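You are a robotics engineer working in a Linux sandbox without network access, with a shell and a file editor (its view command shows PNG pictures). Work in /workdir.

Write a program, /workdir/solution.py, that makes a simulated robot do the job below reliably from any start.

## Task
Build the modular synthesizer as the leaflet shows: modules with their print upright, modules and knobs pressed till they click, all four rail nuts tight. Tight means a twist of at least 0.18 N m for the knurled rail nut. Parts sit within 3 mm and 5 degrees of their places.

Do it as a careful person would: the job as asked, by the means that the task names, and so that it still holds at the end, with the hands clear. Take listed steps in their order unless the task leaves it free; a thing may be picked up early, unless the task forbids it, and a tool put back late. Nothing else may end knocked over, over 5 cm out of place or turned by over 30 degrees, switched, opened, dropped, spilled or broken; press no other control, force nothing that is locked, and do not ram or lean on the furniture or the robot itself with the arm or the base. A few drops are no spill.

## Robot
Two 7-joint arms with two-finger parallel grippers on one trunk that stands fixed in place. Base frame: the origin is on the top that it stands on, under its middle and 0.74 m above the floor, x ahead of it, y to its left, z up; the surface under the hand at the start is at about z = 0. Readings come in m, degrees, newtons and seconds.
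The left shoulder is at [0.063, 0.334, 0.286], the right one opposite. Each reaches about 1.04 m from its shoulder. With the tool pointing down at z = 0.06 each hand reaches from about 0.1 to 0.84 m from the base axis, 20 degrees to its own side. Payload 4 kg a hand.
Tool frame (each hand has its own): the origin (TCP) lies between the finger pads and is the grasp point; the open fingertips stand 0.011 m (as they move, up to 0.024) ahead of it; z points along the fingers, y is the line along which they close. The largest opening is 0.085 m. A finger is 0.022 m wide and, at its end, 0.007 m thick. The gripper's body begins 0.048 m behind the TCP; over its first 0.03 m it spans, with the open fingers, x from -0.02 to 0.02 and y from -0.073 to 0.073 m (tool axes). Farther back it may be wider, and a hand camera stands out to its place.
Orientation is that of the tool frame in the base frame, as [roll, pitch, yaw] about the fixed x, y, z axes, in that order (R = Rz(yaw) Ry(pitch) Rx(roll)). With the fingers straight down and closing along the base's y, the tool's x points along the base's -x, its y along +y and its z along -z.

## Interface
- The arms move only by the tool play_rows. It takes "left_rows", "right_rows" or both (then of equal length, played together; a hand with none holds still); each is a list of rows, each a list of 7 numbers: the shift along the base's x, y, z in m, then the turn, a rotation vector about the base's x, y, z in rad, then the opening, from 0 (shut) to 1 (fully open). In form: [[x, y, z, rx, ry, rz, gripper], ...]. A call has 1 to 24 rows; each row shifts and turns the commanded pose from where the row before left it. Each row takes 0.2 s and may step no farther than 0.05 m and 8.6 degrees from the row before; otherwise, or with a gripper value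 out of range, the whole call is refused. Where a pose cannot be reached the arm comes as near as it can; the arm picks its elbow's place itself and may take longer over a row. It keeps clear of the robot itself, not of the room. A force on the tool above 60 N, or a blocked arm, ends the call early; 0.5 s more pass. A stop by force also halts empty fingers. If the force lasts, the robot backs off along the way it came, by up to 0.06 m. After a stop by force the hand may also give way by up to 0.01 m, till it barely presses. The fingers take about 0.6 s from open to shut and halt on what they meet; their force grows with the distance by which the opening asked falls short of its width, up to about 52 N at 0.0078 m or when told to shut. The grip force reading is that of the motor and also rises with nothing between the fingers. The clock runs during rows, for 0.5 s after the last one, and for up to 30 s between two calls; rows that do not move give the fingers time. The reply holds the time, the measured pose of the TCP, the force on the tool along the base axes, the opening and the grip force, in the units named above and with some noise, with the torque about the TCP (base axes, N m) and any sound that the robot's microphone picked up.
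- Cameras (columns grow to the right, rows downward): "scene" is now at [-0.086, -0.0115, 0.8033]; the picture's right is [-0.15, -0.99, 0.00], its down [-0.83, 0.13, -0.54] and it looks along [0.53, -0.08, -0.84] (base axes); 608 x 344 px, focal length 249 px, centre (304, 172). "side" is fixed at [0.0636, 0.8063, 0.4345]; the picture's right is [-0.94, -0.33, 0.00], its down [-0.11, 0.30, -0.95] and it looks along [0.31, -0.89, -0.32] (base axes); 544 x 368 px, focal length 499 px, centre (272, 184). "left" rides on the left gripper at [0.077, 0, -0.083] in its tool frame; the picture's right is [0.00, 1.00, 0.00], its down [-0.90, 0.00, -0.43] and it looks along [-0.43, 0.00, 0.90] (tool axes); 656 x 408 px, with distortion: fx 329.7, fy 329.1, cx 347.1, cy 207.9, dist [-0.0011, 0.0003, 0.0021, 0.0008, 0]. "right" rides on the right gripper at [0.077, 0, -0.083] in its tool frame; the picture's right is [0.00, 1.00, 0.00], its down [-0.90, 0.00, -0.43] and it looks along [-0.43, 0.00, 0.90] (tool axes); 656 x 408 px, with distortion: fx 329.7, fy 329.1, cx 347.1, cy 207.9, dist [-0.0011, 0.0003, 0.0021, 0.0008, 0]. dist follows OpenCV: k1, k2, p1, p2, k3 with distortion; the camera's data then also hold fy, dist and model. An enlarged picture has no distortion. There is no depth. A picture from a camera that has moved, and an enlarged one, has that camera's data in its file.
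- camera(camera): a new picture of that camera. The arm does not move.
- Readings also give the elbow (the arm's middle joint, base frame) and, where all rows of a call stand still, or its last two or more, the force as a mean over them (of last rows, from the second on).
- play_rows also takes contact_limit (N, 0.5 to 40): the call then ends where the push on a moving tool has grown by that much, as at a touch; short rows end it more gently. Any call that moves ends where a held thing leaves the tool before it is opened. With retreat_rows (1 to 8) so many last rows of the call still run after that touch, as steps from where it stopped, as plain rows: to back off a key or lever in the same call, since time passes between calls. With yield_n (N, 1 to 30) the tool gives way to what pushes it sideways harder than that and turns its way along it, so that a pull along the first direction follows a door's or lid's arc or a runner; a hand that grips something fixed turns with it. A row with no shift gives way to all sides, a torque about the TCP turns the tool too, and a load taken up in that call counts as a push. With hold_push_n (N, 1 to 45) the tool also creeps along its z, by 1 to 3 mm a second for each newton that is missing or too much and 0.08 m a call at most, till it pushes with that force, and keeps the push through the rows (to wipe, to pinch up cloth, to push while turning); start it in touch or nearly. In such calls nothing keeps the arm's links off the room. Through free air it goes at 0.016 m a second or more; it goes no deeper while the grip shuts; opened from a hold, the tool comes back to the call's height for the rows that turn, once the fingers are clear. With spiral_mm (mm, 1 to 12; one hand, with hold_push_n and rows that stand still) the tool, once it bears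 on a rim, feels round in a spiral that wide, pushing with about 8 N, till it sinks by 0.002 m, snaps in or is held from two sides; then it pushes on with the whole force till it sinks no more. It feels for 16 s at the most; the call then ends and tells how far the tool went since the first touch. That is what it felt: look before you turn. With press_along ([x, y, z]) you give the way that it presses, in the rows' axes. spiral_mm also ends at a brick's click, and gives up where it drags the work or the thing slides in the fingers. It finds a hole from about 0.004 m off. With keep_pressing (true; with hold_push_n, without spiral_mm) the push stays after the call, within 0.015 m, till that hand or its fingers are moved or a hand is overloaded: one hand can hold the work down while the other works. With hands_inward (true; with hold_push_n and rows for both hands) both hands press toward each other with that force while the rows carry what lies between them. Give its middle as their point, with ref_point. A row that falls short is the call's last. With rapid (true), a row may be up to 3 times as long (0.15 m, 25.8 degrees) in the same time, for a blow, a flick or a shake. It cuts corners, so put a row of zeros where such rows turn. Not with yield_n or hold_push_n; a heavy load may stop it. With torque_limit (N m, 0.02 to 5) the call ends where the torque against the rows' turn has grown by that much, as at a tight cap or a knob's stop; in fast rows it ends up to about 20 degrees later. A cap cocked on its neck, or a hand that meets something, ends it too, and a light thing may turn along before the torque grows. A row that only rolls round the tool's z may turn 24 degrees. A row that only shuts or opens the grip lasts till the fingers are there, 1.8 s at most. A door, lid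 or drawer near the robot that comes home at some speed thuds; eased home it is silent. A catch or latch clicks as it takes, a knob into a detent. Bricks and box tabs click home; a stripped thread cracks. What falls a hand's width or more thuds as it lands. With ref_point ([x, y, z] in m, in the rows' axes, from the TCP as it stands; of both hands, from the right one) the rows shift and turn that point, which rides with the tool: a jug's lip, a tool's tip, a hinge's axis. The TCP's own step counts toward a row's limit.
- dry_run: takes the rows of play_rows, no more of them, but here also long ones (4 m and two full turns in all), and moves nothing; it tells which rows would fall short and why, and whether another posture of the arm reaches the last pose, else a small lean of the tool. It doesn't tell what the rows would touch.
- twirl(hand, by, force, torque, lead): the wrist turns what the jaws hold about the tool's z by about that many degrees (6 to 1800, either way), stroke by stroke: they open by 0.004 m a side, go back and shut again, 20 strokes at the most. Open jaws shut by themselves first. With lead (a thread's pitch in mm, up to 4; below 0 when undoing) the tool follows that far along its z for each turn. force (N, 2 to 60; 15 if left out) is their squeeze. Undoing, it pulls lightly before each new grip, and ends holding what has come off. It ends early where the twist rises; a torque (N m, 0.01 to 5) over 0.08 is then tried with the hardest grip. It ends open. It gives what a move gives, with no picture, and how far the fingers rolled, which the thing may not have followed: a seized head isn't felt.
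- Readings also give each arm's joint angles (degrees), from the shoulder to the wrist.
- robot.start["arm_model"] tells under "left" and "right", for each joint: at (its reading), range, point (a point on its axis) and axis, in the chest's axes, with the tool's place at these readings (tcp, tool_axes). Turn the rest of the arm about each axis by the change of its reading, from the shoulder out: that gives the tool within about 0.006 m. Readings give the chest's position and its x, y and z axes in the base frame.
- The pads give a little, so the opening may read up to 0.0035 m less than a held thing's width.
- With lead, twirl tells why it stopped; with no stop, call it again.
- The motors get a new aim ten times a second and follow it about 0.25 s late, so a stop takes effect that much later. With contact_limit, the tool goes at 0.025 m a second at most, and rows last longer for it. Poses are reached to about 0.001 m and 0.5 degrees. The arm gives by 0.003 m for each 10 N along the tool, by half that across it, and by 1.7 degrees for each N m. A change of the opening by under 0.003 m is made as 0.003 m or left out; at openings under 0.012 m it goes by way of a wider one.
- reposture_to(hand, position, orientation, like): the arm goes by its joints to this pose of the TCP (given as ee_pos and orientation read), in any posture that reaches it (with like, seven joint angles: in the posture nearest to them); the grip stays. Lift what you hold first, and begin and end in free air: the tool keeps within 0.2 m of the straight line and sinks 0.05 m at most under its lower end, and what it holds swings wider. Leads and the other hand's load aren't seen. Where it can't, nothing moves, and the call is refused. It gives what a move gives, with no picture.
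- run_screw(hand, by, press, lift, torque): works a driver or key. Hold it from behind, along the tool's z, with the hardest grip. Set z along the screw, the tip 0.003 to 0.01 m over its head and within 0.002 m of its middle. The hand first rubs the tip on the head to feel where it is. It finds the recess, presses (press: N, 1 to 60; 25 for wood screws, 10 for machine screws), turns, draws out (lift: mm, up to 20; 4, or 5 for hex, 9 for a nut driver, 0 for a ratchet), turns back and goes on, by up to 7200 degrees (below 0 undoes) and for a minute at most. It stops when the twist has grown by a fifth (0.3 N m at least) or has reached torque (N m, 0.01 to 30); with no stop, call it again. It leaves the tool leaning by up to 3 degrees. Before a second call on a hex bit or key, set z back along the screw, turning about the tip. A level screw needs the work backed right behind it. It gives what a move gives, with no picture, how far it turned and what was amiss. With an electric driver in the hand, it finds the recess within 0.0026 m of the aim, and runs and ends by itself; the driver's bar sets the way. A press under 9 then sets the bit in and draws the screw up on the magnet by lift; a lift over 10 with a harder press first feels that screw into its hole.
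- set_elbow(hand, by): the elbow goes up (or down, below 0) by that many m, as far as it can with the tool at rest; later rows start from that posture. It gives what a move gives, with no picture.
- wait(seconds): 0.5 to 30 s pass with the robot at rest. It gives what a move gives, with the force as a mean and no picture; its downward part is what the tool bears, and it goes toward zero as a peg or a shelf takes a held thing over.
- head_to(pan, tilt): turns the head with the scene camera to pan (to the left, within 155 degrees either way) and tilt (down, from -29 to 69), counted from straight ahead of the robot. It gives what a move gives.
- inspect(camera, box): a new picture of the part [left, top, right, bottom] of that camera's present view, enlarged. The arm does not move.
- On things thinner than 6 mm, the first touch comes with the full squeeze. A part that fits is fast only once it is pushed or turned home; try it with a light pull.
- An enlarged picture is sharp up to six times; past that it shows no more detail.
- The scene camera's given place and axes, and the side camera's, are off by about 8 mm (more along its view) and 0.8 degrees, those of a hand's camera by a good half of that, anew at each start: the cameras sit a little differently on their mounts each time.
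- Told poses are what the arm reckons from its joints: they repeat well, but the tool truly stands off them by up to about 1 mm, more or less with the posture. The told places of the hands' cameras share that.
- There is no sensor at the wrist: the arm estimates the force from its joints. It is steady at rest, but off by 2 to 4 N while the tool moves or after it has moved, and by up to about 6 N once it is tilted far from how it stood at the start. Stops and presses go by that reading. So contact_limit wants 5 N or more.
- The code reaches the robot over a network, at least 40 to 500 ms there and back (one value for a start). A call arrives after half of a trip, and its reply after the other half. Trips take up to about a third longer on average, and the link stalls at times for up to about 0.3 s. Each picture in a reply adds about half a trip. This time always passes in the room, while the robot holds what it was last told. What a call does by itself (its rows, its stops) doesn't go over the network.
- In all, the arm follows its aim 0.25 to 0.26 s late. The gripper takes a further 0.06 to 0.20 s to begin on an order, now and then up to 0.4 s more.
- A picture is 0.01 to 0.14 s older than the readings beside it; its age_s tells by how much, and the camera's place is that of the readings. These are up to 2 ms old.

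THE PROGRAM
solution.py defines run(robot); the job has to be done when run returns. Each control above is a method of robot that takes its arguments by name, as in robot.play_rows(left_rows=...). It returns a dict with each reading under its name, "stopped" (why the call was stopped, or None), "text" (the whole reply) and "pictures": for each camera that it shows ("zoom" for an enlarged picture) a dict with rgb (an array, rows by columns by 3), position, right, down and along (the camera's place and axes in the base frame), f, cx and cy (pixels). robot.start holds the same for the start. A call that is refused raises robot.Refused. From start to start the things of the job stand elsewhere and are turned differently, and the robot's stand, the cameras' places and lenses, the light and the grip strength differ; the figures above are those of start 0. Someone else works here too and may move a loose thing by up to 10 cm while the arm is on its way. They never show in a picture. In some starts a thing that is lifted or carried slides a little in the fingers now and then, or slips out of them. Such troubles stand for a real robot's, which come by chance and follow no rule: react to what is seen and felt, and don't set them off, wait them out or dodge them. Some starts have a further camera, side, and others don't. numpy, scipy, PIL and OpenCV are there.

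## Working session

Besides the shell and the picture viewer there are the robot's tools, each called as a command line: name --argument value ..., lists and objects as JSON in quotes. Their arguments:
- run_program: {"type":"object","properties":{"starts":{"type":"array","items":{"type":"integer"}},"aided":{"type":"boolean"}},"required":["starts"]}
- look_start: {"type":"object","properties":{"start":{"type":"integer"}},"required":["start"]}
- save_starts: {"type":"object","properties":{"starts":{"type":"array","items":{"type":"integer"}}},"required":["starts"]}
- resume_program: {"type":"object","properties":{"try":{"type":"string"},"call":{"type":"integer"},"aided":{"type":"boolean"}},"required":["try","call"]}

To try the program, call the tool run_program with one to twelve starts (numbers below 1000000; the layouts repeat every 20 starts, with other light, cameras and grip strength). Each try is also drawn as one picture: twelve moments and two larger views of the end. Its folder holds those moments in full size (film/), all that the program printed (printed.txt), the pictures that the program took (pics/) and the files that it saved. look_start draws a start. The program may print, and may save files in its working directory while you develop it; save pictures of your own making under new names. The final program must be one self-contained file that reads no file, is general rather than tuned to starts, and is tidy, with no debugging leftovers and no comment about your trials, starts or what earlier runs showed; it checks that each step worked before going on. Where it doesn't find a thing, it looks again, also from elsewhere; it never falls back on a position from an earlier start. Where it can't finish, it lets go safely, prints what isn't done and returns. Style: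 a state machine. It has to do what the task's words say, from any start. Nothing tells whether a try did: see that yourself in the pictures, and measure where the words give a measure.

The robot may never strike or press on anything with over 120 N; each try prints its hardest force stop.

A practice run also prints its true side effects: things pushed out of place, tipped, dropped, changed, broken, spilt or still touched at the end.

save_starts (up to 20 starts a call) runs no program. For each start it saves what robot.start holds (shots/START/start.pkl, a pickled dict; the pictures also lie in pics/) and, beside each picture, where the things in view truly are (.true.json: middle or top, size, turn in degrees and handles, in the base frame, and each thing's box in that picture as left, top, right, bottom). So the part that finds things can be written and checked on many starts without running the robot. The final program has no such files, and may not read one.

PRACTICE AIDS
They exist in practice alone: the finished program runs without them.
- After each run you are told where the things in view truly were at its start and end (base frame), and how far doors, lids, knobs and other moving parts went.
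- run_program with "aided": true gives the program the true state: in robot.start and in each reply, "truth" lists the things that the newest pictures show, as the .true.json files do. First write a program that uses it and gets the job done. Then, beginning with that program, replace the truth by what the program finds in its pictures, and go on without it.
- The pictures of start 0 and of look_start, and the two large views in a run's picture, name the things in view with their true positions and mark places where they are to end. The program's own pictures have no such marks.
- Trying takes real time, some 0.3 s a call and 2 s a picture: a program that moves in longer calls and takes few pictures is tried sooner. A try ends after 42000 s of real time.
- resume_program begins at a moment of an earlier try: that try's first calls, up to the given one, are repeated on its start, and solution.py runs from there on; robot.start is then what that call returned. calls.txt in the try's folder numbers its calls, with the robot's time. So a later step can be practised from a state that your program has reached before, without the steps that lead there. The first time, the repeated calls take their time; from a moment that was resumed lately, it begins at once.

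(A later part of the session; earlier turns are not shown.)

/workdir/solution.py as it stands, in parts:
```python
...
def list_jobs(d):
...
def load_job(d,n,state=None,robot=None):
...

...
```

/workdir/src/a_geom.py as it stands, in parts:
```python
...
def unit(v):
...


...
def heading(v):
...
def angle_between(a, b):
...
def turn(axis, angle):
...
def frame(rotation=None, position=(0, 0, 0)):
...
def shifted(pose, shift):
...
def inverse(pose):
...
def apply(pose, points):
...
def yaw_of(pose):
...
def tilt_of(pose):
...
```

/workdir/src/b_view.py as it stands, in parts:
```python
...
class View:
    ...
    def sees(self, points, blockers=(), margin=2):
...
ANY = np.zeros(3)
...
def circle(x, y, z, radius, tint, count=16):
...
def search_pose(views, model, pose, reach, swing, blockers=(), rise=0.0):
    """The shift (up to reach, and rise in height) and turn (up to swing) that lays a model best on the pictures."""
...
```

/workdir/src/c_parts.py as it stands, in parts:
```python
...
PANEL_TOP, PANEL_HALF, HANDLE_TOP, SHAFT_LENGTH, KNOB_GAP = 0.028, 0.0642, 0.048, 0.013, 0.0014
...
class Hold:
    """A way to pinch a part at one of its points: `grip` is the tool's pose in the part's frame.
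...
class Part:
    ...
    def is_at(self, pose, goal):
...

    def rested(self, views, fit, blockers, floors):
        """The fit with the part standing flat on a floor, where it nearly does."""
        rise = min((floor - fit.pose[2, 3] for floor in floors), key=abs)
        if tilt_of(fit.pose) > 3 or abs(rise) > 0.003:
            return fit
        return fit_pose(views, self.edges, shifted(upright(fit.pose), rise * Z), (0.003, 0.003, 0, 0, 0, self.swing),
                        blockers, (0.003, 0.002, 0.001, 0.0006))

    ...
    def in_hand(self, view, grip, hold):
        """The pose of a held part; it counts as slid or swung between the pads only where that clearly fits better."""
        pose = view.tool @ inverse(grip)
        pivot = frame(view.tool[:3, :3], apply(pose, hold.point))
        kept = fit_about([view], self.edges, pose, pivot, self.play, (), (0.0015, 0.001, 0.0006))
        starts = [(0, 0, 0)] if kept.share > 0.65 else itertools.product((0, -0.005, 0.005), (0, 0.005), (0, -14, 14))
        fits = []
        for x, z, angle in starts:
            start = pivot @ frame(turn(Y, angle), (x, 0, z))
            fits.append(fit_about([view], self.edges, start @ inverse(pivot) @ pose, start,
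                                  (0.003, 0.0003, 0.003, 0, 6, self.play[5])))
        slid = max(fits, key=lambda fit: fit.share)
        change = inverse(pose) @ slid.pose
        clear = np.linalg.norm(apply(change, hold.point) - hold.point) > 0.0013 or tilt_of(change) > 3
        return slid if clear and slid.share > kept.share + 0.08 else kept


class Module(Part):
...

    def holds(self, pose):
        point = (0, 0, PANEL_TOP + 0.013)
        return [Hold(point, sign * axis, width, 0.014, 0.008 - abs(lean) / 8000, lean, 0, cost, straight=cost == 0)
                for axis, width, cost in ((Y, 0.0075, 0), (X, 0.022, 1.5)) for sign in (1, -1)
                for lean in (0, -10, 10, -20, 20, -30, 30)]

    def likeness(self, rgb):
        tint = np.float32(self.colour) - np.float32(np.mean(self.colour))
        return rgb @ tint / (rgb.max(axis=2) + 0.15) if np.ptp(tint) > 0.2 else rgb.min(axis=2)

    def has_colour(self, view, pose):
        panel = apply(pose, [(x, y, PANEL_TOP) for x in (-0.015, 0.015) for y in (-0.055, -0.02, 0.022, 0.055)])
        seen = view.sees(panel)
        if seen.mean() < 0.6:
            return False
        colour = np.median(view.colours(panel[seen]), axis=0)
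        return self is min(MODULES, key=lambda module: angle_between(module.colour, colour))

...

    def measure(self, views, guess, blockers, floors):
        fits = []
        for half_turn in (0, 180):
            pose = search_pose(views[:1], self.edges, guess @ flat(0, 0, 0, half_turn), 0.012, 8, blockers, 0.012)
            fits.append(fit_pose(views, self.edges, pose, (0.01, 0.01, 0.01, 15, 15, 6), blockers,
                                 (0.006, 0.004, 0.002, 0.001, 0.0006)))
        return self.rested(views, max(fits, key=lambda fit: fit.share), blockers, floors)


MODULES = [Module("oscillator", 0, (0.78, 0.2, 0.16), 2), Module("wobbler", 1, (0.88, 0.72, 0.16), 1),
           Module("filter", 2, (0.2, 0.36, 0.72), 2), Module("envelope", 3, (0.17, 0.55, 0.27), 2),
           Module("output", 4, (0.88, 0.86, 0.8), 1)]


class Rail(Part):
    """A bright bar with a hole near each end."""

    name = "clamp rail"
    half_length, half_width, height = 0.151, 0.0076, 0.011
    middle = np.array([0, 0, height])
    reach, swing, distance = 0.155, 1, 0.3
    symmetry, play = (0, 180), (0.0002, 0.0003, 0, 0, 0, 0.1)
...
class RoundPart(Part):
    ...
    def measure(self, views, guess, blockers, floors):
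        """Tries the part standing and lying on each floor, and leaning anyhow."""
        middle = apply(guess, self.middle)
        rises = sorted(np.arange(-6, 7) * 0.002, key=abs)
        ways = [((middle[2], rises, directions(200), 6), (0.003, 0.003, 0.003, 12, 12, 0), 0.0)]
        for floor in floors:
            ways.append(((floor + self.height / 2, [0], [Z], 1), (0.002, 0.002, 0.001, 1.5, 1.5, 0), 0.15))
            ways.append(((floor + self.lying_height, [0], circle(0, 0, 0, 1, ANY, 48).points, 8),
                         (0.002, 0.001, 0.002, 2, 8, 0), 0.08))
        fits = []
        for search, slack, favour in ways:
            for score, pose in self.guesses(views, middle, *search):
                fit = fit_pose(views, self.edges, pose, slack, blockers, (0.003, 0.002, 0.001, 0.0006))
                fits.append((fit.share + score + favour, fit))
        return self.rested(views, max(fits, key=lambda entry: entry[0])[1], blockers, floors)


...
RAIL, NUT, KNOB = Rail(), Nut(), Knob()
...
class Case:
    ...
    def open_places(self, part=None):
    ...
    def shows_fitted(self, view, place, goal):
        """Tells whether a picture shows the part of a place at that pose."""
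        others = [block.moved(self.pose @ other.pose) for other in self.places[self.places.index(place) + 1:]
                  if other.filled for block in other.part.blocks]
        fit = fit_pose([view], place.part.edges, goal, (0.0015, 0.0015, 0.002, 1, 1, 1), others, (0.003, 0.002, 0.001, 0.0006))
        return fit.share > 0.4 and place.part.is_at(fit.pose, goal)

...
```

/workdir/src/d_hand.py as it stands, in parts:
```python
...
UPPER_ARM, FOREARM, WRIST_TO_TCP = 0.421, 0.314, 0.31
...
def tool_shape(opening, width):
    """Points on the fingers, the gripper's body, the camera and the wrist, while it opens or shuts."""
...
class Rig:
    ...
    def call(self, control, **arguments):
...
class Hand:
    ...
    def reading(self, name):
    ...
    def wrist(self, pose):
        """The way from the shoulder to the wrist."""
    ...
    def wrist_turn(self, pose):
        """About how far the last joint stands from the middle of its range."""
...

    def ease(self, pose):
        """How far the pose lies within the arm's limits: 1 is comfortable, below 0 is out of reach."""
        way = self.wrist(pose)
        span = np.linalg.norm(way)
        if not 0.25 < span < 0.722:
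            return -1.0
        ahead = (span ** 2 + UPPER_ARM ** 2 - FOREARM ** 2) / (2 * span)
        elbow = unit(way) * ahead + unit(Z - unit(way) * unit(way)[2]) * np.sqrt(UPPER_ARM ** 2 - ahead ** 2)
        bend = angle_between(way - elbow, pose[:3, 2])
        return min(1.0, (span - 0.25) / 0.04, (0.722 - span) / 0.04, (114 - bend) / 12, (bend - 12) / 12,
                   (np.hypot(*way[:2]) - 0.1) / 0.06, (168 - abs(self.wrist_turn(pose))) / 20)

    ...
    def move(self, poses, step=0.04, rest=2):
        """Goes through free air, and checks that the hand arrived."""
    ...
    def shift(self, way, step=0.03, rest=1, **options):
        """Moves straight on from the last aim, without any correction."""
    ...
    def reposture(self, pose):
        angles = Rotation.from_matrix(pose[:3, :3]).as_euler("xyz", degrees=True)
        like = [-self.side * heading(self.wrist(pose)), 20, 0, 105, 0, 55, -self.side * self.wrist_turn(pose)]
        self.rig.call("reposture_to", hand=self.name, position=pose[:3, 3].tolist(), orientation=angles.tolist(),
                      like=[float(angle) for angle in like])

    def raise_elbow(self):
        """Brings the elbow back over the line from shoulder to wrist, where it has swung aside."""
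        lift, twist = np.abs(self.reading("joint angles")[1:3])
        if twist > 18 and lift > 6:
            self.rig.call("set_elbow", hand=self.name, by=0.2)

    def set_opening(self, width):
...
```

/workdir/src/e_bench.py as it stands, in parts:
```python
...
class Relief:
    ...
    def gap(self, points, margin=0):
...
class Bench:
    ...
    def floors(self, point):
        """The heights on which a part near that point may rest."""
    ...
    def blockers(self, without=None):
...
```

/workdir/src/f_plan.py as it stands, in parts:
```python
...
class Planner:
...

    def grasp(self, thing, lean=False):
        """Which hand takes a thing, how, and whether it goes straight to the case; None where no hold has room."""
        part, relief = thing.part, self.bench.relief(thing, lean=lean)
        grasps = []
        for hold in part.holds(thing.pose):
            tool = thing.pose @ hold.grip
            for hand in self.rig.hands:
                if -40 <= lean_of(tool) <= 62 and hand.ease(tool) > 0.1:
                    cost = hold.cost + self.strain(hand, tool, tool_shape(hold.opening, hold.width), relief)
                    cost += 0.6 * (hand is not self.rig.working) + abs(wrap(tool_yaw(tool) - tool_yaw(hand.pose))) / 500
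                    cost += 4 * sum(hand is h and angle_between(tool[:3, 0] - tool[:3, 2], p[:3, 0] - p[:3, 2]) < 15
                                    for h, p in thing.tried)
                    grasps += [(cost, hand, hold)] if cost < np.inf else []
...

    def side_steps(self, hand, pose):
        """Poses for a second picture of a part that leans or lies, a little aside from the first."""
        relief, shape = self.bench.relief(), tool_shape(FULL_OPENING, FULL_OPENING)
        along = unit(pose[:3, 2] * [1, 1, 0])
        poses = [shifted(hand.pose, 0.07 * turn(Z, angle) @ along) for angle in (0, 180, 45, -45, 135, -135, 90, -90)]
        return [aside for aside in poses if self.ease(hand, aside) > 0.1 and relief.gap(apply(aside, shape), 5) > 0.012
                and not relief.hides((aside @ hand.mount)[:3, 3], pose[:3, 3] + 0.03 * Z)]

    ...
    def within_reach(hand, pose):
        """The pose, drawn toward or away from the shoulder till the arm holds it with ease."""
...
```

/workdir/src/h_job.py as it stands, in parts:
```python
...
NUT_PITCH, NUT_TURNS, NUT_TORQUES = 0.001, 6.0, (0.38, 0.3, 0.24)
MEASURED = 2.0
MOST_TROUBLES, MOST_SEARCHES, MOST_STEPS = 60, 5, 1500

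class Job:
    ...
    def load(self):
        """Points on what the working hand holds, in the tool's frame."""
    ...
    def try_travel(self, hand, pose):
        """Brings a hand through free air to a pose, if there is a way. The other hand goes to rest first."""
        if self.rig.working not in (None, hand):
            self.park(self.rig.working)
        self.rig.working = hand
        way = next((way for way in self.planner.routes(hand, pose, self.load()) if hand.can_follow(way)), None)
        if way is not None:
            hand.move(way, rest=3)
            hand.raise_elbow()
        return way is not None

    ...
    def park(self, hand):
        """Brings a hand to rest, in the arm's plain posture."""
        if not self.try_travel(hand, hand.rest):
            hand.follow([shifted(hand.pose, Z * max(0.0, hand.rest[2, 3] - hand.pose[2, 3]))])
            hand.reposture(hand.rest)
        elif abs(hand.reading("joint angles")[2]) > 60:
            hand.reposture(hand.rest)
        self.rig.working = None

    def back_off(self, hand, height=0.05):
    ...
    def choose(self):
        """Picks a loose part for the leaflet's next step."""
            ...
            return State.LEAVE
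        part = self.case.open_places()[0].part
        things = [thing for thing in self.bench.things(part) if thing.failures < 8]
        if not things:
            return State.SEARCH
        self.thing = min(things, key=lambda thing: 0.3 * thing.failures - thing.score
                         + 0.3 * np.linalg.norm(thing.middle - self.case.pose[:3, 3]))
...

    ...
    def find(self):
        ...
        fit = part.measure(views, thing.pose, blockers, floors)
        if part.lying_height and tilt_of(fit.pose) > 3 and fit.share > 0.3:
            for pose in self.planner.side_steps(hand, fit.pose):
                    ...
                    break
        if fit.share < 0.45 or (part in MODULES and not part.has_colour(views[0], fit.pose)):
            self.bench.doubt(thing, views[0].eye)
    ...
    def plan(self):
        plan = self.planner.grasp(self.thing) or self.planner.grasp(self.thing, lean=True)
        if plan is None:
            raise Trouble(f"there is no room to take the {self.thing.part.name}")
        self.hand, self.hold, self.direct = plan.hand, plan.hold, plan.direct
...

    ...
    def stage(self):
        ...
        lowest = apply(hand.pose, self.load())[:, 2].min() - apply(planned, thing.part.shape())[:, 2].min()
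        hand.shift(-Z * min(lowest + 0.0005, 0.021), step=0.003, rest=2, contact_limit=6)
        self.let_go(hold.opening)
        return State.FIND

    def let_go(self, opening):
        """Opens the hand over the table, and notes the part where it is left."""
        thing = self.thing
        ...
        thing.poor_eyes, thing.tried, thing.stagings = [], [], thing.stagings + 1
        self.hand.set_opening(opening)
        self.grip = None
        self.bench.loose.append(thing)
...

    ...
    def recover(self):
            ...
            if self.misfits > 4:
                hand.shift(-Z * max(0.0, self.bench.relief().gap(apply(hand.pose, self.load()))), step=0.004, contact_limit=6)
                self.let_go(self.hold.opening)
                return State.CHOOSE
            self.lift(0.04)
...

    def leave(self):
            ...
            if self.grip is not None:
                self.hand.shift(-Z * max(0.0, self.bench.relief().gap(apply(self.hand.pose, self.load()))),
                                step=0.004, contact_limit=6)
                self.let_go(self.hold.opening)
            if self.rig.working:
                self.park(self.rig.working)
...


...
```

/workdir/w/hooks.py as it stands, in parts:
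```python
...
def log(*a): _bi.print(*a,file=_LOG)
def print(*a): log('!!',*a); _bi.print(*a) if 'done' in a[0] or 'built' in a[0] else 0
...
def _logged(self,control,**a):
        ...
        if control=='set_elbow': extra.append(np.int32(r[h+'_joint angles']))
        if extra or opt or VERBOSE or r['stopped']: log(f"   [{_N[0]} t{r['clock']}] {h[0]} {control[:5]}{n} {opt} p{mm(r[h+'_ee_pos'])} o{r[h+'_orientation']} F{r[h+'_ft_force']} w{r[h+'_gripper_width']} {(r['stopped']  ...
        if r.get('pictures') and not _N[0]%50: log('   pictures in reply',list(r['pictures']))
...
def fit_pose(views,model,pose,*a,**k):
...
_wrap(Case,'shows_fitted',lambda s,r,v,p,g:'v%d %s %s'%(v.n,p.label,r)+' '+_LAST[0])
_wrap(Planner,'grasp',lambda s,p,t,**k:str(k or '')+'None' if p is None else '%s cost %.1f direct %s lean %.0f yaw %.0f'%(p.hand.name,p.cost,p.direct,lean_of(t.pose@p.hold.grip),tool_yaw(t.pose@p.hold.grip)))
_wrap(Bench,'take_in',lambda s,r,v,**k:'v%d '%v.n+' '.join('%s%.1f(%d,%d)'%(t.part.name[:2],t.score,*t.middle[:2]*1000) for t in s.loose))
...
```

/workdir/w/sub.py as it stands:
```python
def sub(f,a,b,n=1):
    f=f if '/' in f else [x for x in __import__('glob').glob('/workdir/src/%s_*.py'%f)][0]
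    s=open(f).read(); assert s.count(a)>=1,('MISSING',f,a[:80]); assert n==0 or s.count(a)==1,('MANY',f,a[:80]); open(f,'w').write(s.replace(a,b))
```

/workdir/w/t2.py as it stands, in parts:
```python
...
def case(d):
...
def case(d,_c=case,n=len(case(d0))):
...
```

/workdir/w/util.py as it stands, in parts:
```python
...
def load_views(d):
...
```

```bash
cd /workdir && cat > w/e.py <<'E'
from sub import sub
# rail
sub('c','''    def measure(self, views, guess, blockers, floors):
        pose = search_pose(views[:1], self.edges, guess, 0.012, 3, blockers, 0.012)
        fit = fit_pose(views, self.edges, pose, (0.01, 0.01, 0.01, 0.5, 5, 3), blockers, (0.004, 0.002, 0.001, 0.0006))
        return self.rested(views, fit, blockers, floors)
''','''    def measure(self, views, guess, blockers, floors):
        """Tries the rail flat on each floor; only two pictures tell whether one end is raised."""
        middle = apply(guess, self.middle)
        sight = (middle - views[0].eye) / (middle - views[0].eye)[2]
        slopes = (0,) if len(views) == 1 else (0, -3, 3, -7, 7, -12, 12)
        fits = []
        for floor, slope, along in itertools.product(floors, slopes, (0, -0.025, 0.025)):
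            rotation = turn(Z, yaw_of(guess)) @ turn(Y, slope)
            top = floor + self.height + self.half_length * abs(rotation[2, 0])
            pose = frame(rotation, middle + sight * (top - middle[2]) - rotation @ (self.middle + along * X))
            pose = search_pose(views, self.edges, pose, 0.014, 3, blockers)
            slack = (0.005, 0.005, 0.005, 0.5, 3, 3) if slope else (0.005, 0.005, 0, 0, 0, 3)
            fit = fit_pose(views, self.edges, pose, slack, blockers, (0.004, 0.002, 0.001, 0.0006))
            fits.append((fit.share + 0.04 * (slope == 0), fit))
            if fit.share > 0.95:
                break
        return max(fits, key=lambda entry: entry[0])[1]

    def in_doubt(self, fit):
        return fit.share < 0.85
''')
sub('c','''    def rested(self, views, fit, blockers, floors):
        """The fit with''','''    def in_doubt(self, fit):
        """Tells whether a fit from one picture needs a second one."""
        return False

    def rested(self, views, fit, blockers, floors):
        """The fit with''')
sub('c','''    def measure(self, views, guess, blockers, floors):
        """Tries the part standing and lying on each floor, and leaning anyhow."""''','''    def in_doubt(self, fit):
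        return tilt_of(fit.pose) > 3

    def measure(self, views, guess, blockers, floors):
        """Tries the part standing and lying on each floor, and leaning anyhow. Hidden edges count as missing."""''')
sub('c','''                fit = fit_pose(views, self.edges, pose, slack, blockers, (0.003, 0.002, 0.001, 0.0006))
                fits.append((fit.share + score + favour, fit))
        return self.rested(views, max(fits, key=lambda entry: entry[0])[1], blockers, floors)''','''                fit = fit_pose(views, self.edges, pose, slack, (), (0.003, 0.002, 0.001, 0.0006))
                fits.append((fit.share + score + favour, fit))
        return self.rested(views, max(fits, key=lambda entry: entry[0])[1], (), floors)''')
# in hand
sub('c','''        change = inverse(pose) @ slid.pose
        clear = np.linalg.norm(apply(change, hold.point) - hold.point) > 0.0013 or tilt_of(change) > 3
''','''        slide, sight = apply(slid.pose, hold.point) - pivot[:3, 3], unit(pivot[:3, 3] - view.eye)
        clear = (np.linalg.norm(np.cross(slide, sight)) > 0.0008 or abs(slide @ sight) > 0.008
                 or tilt_of(inverse(pose) @ slid.pose) > 3.5)
''')
# holds
sub('c','''    def holds(self, pose):
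        point = (0, 0, PANEL_TOP + 0.013)''','''    def holds(self, pose, tight=False):
        point = (0, 0, PANEL_TOP + 0.013)''')
sub('c','''    def holds(self, pose):
        """Best held''','''    def holds(self, pose, tight=False):
        """Best held''')
sub('c','''    def holds(self, pose):
        point, room = self.pinch_height * Z, 0.009
        if tilt_of(pose) < 4 or tilt_of(pose) > 176:
            closings, step, offsets = circle(0, 0, 0, 1, ANY, 36).points, 12, (0,)
        else:
            level = pose[:3, :3].T @ unit(np.cross(pose[:3, 2], Z))
            closings, step, offsets = (level, -level), 6, (0, -0.003, 0.003, -0.006, 0.006)
        holds = []
        for closing, lean in itertools.product(closings, range(-180, 180, step)):
            ahead = pose[:3, :3] @ turn(closing, lean) @ -Z
            if angle_between(ahead, -Z) < (38 if len(offsets) == 1 else 62):
                depths = (self.pinch_depth, 0.005, 0.0035)
                holds += [Hold(point, closing, self.width, room, depth, lean, across, 120 * abs(across) + 1.5 * rank,
                               straight=abs(across) < 0.004 and rank < 2)
                          for rank, depth in enumerate(depths) for across in offsets]
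        return holds
''','''    def holds(self, pose, tight=False):
        """Pinches across the part's axis; in a tight spot also shallow ones and those near the fingers' edge."""
        point, stands = self.pinch_height * Z, abs(pose[2, 2]) > np.cos(np.radians(4))
        level = pose[:3, :3].T @ unit(np.cross(pose[:3, 2], Z))
        closings = circle(0, 0, 0, 1, ANY, 36).points if stands else (level, -level)
        offsets = (0,) if stands and not tight else (0, -0.003, 0.003, -0.006, 0.006)
        depths = (self.pinch_depth, 0.005, 0.0035) + (0.0015, -0.0007) * (tight and stands)
        holds = []
        for closing, lean in itertools.product(closings, range(-180, 180, 12 if stands else 6)):
            ahead = pose[:3, :3] @ turn(closing, lean) @ -Z
            if angle_between(ahead, -Z) < (38 if stands else 62):
                holds += [Hold(point, closing, self.width, 0.009, depth, lean, across, 120 * abs(across) + 1.5 * rank,
                               straight=abs(across) < 0.004 and rank < 2)
                          for rank, depth in enumerate(depths) for across in offsets]
        return holds
''')
sub('c','''        fit = fit_pose([view], place.part.edges, goal, (0.0015, 0.0015, 0.002, 1, 1, 1), others, (0.003, 0.002, 0.001, 0.0006))
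        return fit.share > 0.4 and place.part.is_at(fit.pose, goal)''','''        fit = fit_pose([view], place.part.edges, goal, (0.001, 0.001, 0, 0, 0, 0.2), others, (0.002, 0.001, 0.0006))
        return fit.share > 0.4 and place.part.is_at(fit.pose, goal)''')
sub('f','''    def grasp(self, thing, lean=False):
        """Which hand takes a thing, how, and whether it goes straight to the case; None where no hold has room."""
        part, relief = thing.part, self.bench.relief(thing, lean=lean)
        grasps = []
        for hold in part.holds(thing.pose):''','''    def grasp(self, thing, tight=False, lean=False):
        """Which hand takes a thing, how, and whether it goes straight to the case; None where no hold has room."""
        part, relief = thing.part, self.bench.relief(thing, lean=lean)
        grasps = []
        for hold in part.holds(thing.pose, tight):''')
sub('f','''        along = unit(pose[:3, 2] * [1, 1, 0])
''','''        along = unit((pose[:3, 2] + 0.01 * pose[:3, 1]) * [1, 1, 0])
''')
sub('f','''    def side_steps(self, hand, pose):
        """Poses for a second picture of a part that leans or lies, a little aside from the first."""''','''    def side_steps(self, hand, pose):
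        """Poses for a second picture of a part, a little aside from the first."""''')
# posture
sub('d','''    def ease(self, pose):
        """How far the pose lies within the arm's limits: 1 is comfortable, below 0 is out of reach."""
        way = self.wrist(pose)
        span = np.linalg.norm(way)
        if not 0.25 < span < 0.722:
            return -1.0
        ahead = (span ** 2 + UPPER_ARM ** 2 - FOREARM ** 2) / (2 * span)
        elbow = unit(way) * ahead + unit(Z - unit(way) * unit(way)[2]) * np.sqrt(UPPER_ARM ** 2 - ahead ** 2)
        bend = angle_between(way - elbow, pose[:3, 2])
''','''    def plain_posture(self, pose):
        """About the seven joint angles at that pose, with the elbow right over the line from shoulder to wrist."""
        way = self.wrist(pose)
        span = np.linalg.norm(way)
        ahead = np.clip((span ** 2 + UPPER_ARM ** 2 - FOREARM ** 2) / (2 * span), -UPPER_ARM, UPPER_ARM)
        elbow = unit(way) * ahead + unit(Z - unit(way) * unit(way)[2]) * np.sqrt(UPPER_ARM ** 2 - ahead ** 2)
        return [-self.side * heading(way), 90 - angle_between(elbow, way * [1, 1, 0]), 0.0, angle_between(elbow, way - elbow),
                0.0, angle_between(way - elbow, pose[:3, 2]), float(-self.side * self.wrist_turn(pose))]

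    def ease(self, pose):
        """How far the pose lies within the arm's limits: 1 is comfortable, below 0 is out of reach."""
        way = self.wrist(pose)
        span = np.linalg.norm(way)
        if not 0.25 < span < 0.722:
            return -1.0
        *_, bend, roll = self.plain_posture(pose)
''')
sub('d','''(168 - abs(self.wrist_turn(pose))) / 20)''','''(168 - abs(roll)) / 20)''')
sub('d','''        like = [-self.side * heading(self.wrist(pose)), 20, 0, 105, 0, 55, -self.side * self.wrist_turn(pose)]
        self.rig.call("reposture_to", hand=self.name, position=pose[:3, 3].tolist(), orientation=angles.tolist(),
                      like=[float(angle) for angle in like])
''','''        self.rig.call("reposture_to", hand=self.name, position=pose[:3, 3].tolist(), orientation=angles.tolist(),
                      like=self.plain_posture(pose))
''')
sub('d','''        """Brings the elbow back over the line from shoulder to wrist, where it has swung aside."""
        lift, twist = np.abs(self.reading("joint angles")[1:3])
        if twist > 18 and lift > 6:
            self.rig.call("set_elbow", hand=self.name, by=0.2)
''','''        """Swings the elbow back up where that leads to the plain posture; tells whether the arm is near it then."""
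        _, lift, twist, *_ = self.reading("joint angles")
        plain = self.plain_posture(self.pose)[1]
        if abs(twist) > 18 and abs(plain) > 6 and lift * plain > 0:
            self.rig.call("set_elbow", hand=self.name, by=0.2)
        return abs(self.reading("joint angles")[2]) < 40
''')
sub('h','''        self.rig.working = hand
        way = next(''','''        self.rig.working = hand
        self.untangle(hand)
        way = next(''')
sub('h','''        elif abs(hand.reading("joint angles")[2]) > 60:
            hand.reposture(hand.rest)
        self.rig.working = None
''','''        self.untangle(hand)
        self.rig.working = None

    def untangle(self, hand):
        """Gives an arm its plain posture back, high over the table, where it has wound itself up."""
        if not hand.raise_elbow():
            high = shifted(hand.pose, Z * max(0.0, UNTANGLE_HEIGHT - hand.pose[2, 3]))
            hand.move([high, self.planner.within_reach(hand, high)])
            hand.reposture(hand.pose)
''')
sub('h','''MEASURED = 2.0
''','''MEASURED, UNTANGLE_HEIGHT = 2.0, 0.22
''')
sub('h','''        self.thing = min(things, key=lambda thing: 0.3 * thing.failures - thing.score''','''        self.thing = min(things, key=lambda thing: 0.7 * thing.failures - thing.score''')
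sub('h','''        part = self.case.open_places()[0].part
        things = [thing''','''        self.bench.loose = [thing for thing in self.bench.loose if self.case.open_places(thing.part)]
        part = self.case.open_places()[0].part
        things = [thing''')
sub('h','''        if part.lying_height and tilt_of(fit.pose) > 3 and fit.share > 0.3:''','''        if part.in_doubt(fit) and fit.share > 0.38:''')
sub('h','''        if fit.share < 0.45 or (part in MODULES''','''        if fit.share < 0.5 or (part in MODULES''')
sub('h','''        plan = self.planner.grasp(self.thing) or self.planner.grasp(self.thing, lean=True)
        if plan is None:
''','''        plans = (self.planner.grasp(self.thing, tight, lean) for tight, lean in ((False, False), (True, False), (True, True)))
        plan = next(filter(None, plans), None)
        if plan is None:
            self.thing.score = 1.0
''')
sub('h','''        hand.shift(-Z * min(lowest + 0.0005, 0.021), step=0.003, rest=2, contact_limit=6)
''','''        hand.shift(-Z * min(lowest + 0.0005, 0.021), step=0.003, rest=2, contact_limit=11)
''')
sub('h','''                hand.shift(-Z * max(0.0, self.bench.relief().gap(apply(hand.pose, self.load()))), step=0.004, contact_limit=6)
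                self.let_go(self.hold.opening)
''','''                self.put_down()
''')
sub('h','''                self.hand.shift(-Z * max(0.0, self.bench.relief().gap(apply(self.hand.pose, self.load()))),
                                step=0.004, contact_limit=6)
                self.let_go(self.hold.opening)
''','''                self.put_down()
''')
sub('h','''    def let_go(self, opening):
        """Opens the hand over the table, and notes the part where it is left."""''','''    def put_down(self):
        """Lowers the held part onto what lies under it."""
        points = np.vstack([self.load(), tool_shape(self.hold.opening, self.hold.width)])
        self.hand.shift(-Z * max(0.0, self.bench.relief().gap(apply(self.hand.pose, points))), step=0.004, contact_limit=14)
        self.let_go()

    def let_go(self):
        """Opens the hand over the table, and notes the part where it is left."""''')
sub('h','''        self.let_go(hold.opening)
''','''        self.let_go()
''')
sub('h','''        self.hand.set_opening(opening)
''','''        self.hand.set_opening(self.hold.opening)
''')
sub('/workdir/w/hooks.py',"lambda s,p,t,**k:str(k or '')+'None'","lambda s,p,t,*k:str(k or '')+'None'")
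sub('/workdir/w/hooks.py',"        if extra or opt or VERBOSE","        if control=='reposture_to': opt={}; extra.append(np.int32(r[h+'_joint angles']))\n        if control=='set_elbow': opt={}; extra=extra[-1:]\n        if extra or opt or VERBOSE")
E
cd w && python e.py && cd .. && cat > w/t.py <<'E'
exec(open('w/util.py').read())
import time
for d in ('runs/016_start28','runs/016_start0','runs/016_start22','runs/016_start33'):
  V=load_views(d); J=list_jobs(d); k=0
  for l in open(d+'/log.txt'):
    m=re.match(r'\s+measure v\[(\d+)\] clamp rail',l)
    if m:
        k+=1
        if k>3 and k%6: continue
        n=int(m.group(1)); jj=[j for j in J if j[0]<n and j[1]=='FIND'][-1]
        job,st,_=load_job(d,jj[0],'FIND'); t=job.thing; t0=time.time()
        f=RAIL.measure([V[n]],t.pose,job.bench.blockers(t),job.bench.floors(t.middle))
        print(d[-7:],n,np.round(f.pose[:3,3]*1000,1),'%.2f share %.2f'%(yaw_of(f.pose),f.share),'guess',np.round(t.middle*1000),'%.1fs'%(time.time()-t0))
  out=[]
  for n,v in V.items():
    if v.tag!='check': continue
    jj=[j for j in J if j[0]<n and j[1]=='CHECK'][-1]; job,st,_=load_job(d,jj[0],'CHECK'); nx=[j for j in J if j[0]>=n][0]; j2,_,_=load_job(d,nx[0],nx[1])
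    goal=j2.case.pose@job.place.pose; part=job.place.part
    f=fit_pose([v],part.edges,goal,(0.001,0.001,0,0,0,0.2),(),(0.002,0.001,0.0006))
    out.append('%s %.2f %.1f'%(part.name[:4],f.share,1000*np.linalg.norm(f.pose[:3,3]-goal[:3,3])))
    if part is KNOB:
        o=[p for p in job.case.open_places(KNOB) if v.sees((j2.case.pose@p.pose)[:3,3])]
        out+=['(neg %.2f)'%fit_pose([v],part.edges,j2.case.pose@p.pose,(0.001,0.001,0,0,0,0.2),(),(0.002,0.001,0.0006)).share for p in o[:1]]
  print(' | '.join(out))
E
time python w/t.py
```

```text
start28 296 [425.   -0.5  11. ] 89.20 share 0.84 guess [423.   2.  22.] 0.5s
start28 331 [238.7  -0.9  57.5] -90.14 share 0.96 guess [238.  -1.  69.] 0.1s
start28 335 [475.   -0.7  11. ] 90.60 share 0.88 guess [472.   0.  22.] 0.4s
start28 414 [361.2  -1.3  57.5] -89.95 share 0.96 guess [361.  -2.  81.] 0.2s
start28 469 [359.4   0.3  57.5] 89.96 share 0.88 guess [359.   0.  64.] 0.4s
start28 537 [429.6  39.6  11. ] 90.08 share 0.51 guess [429.  38.  24.] 0.3s
osci 0.70 0.5 | wobb 0.65 0.4 | filt 0.60 0.7 | enve 0.83 0.3 | outp 0.80 0.1 | clam 0.97 0.2 | clam 0.97 0.7 | clam 0.71 1.0 | clam 0.82 1.1 | rail 0.89 0.0 | rail 0.89 0.6 | rail 0.86 0.6 | rail 0.78 0.5 | knob 0.70 0.7 | (neg 0.08) | knob 0.55 0.3 | knob 0.72 0.6 | (neg 0.07) | knob 0.84 0.2 | (neg 0.07) | knob 0.56 0.1 | (neg 0.10) | knob 0.79 0.2 | (neg 0.07) | knob 0.76 0.5 | knob 0.83 0.5
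_start0 257 [ 475.2 -149.6   11. ] 89.67 share 0.66 guess [ 473. -150.   22.] 0.3s
_start0 275 [ 476.4 -159.1   11. ] 88.71 share 0.47 guess [ 478. -148.   23.] 0.3s
_start0 279 [ 525.6 -162.5   11. ] 90.67 share 0.59 guess [ 524. -149.   22.] 0.3s
_start0 354 [445.   55.5  11. ] -87.67 share 0.67 guess [446.  53.  25.] 0.3s
_start0 415 [444.8  55.2  11. ] 91.73 share 0.61 guess [443.  55.  22.] 0.3s
_start0 563 [ 473.8 -247.    11. ] 88.72 share 0.62 guess [ 474. -254.   24.] 0.3s
_start0 671 [ 474.  -246.9   11. ] 88.24 share 0.63 guess [ 476. -245.   22.] 0.4s
_start0 818 [ 515.3 -115.4   11. ] 104.72 share 0.59 guess [ 520. -130.   36.] 0.4s
_start0 934 [ 521.3 -137.6   11. ] 104.60 share 0.48 guess [ 519. -131.   36.] 0.3s
osci 0.72 0.4 | wobb 0.60 0.5 | filt 0.71 0.4 | enve 0.61 0.3 | outp 0.66 0.1 | clam 0.75 0.8 | clam 0.92 0.2 | rail 0.81 0.1 | rail 0.73 0.9 | rail 0.81 0.6 | rail 0.89 0.6 | knob 0.61 0.3 | knob 0.78 0.5 | (neg 0.10) | knob 0.70 1.0 | (neg 0.11) | knob 0.84 0.8 | (neg 0.05) | knob 0.74 0.9 | (neg 0.12) | knob 0.72 0.3 | knob 0.85 0.3
start22 262 [ 475.  -150.6   11. ] 89.23 share 0.48 guess [ 473. -152.   22.] 0.3s
start22 281 [ 474.5 -150.5   11. ] 89.58 share 0.52 guess [ 475. -154.   25.] 0.3s
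start22 302 [ 475.3 -150.4   11. ] 89.24 share 0.48 guess [ 475. -151.   37.] 0.3s
start22 380 [ 525.1 -150.5   11. ] 90.64 share 0.48 guess [ 526. -191.   22.] 0.3s
start22 523 [ 422.7 -135.6   57.5] 91.41 share 0.13 guess [ 411. -150.   68.] 0.2s
start22 647 [ 410.4 -150.6   57.5] -90.07 share 0.63 guess [ 411. -150.   77.] 0.3s
start22 803 [ 410.7 -150.1   57.5] -90.02 share 0.65 guess [ 411. -150.   68.] 0.4s
start22 923 [ 410.5 -150.1   57.5] -90.02 share 0.64 guess [ 411. -160.   91.] 0.3s
start22 1086 [ 411.3 -150.7   57.5] 89.86 share 0.53 guess [ 410. -150.   68.] 0.4s
start22 1168 [ 411.2 -150.9   57.5] 89.88 share 0.56 guess [ 410. -150.   68.] 0.4s
start22 1255 [ 411.1 -150.8   57.5] 89.86 share 0.53 guess [ 410. -150.   68.] 0.4s
start22 1344 [ 411.3 -150.8   57.5] 89.84 share 0.54 guess [ 410. -150.   68.] 0.4s
start22 1429 [ 411.2 -150.3   57.5] 89.82 share 0.55 guess [ 410. -150.   68.] 0.4s
osci 0.62 0.5 | wobb 0.62 0.4 | filt 0.80 0.3 | enve 0.62 0.9 | outp 0.54 0.4 | clam 0.98 0.1 | clam 0.94 0.5 | clam 0.91 0.6 | clam 0.51 0.2 | clam 0.94 0.0
start33 264 [ 472.8 -257.3   11. ] 88.53 share 0.51 guess [ 471. -256.   22.] 0.3s
start33 286 [ 473.2 -257.8   11. ] 88.50 share 0.50 guess [ 473. -260.   25.] 0.4s
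start33 308 [ 473.  -257.6   11. ] 88.51 share 0.50 guess [ 473. -266.   36.] 0.4s
start33 380 [ 523.1 -258.3   11. ] 89.90 share 0.50 guess [ 523. -266.   24.] 0.3s
start33 572 [ 476.5 -147.9   11. ] -75.35 share 0.57 guess [ 478. -158.   23.] 0.3s
start33 687 [ 478.6 -231.7   11. ] -90.05 share 0.58 guess [ 478. -218.   25.] 0.3s
start33 819 [ 536.1 -280.8   11. ] 90.35 share 0.51 guess [ 536. -283.   25.] 0.3s
start33 903 [ 535.4 -280.9   11. ] 90.63 share 0.64 guess [ 534. -278.   22.] 0.3s
start33 1033 [ 497.2 -289.9   11. ] 89.61 share 0.60 guess [ 497. -258.   36.] 0.4s
start33 1165 [ 477.2 -228.6   11. ] 89.61 share 0.50 guess [ 477. -237.   23.] 0.4s
start33 1272 [ 477.5 -228.6   11. ] 89.58 share 0.52 guess [ 476. -230.   22.] 0.3s
start33 1390 [ 464.4 -212.    11. ] 103.51 share 0.45 guess [ 468. -223.  -21.] 0.3s
start33 1491 [ 462.9 -207.8   11. ] 103.33 share 0.71 guess [ 460. -204.   32.] 0.3s
start33 1591 [ 464.5 -235.8   11. ] 103.58 share 0.39 guess [ 457. -209.   22.] 0.2s
osci 0.75 0.1 | wobb 0.70 0.2 | filt 0.77 0.3 | enve 0.72 0.4 | outp 0.73 0.2 | clam 0.87 0.3
real	0m33.909s
user	0m40.063s
sys	0m3.346s
```

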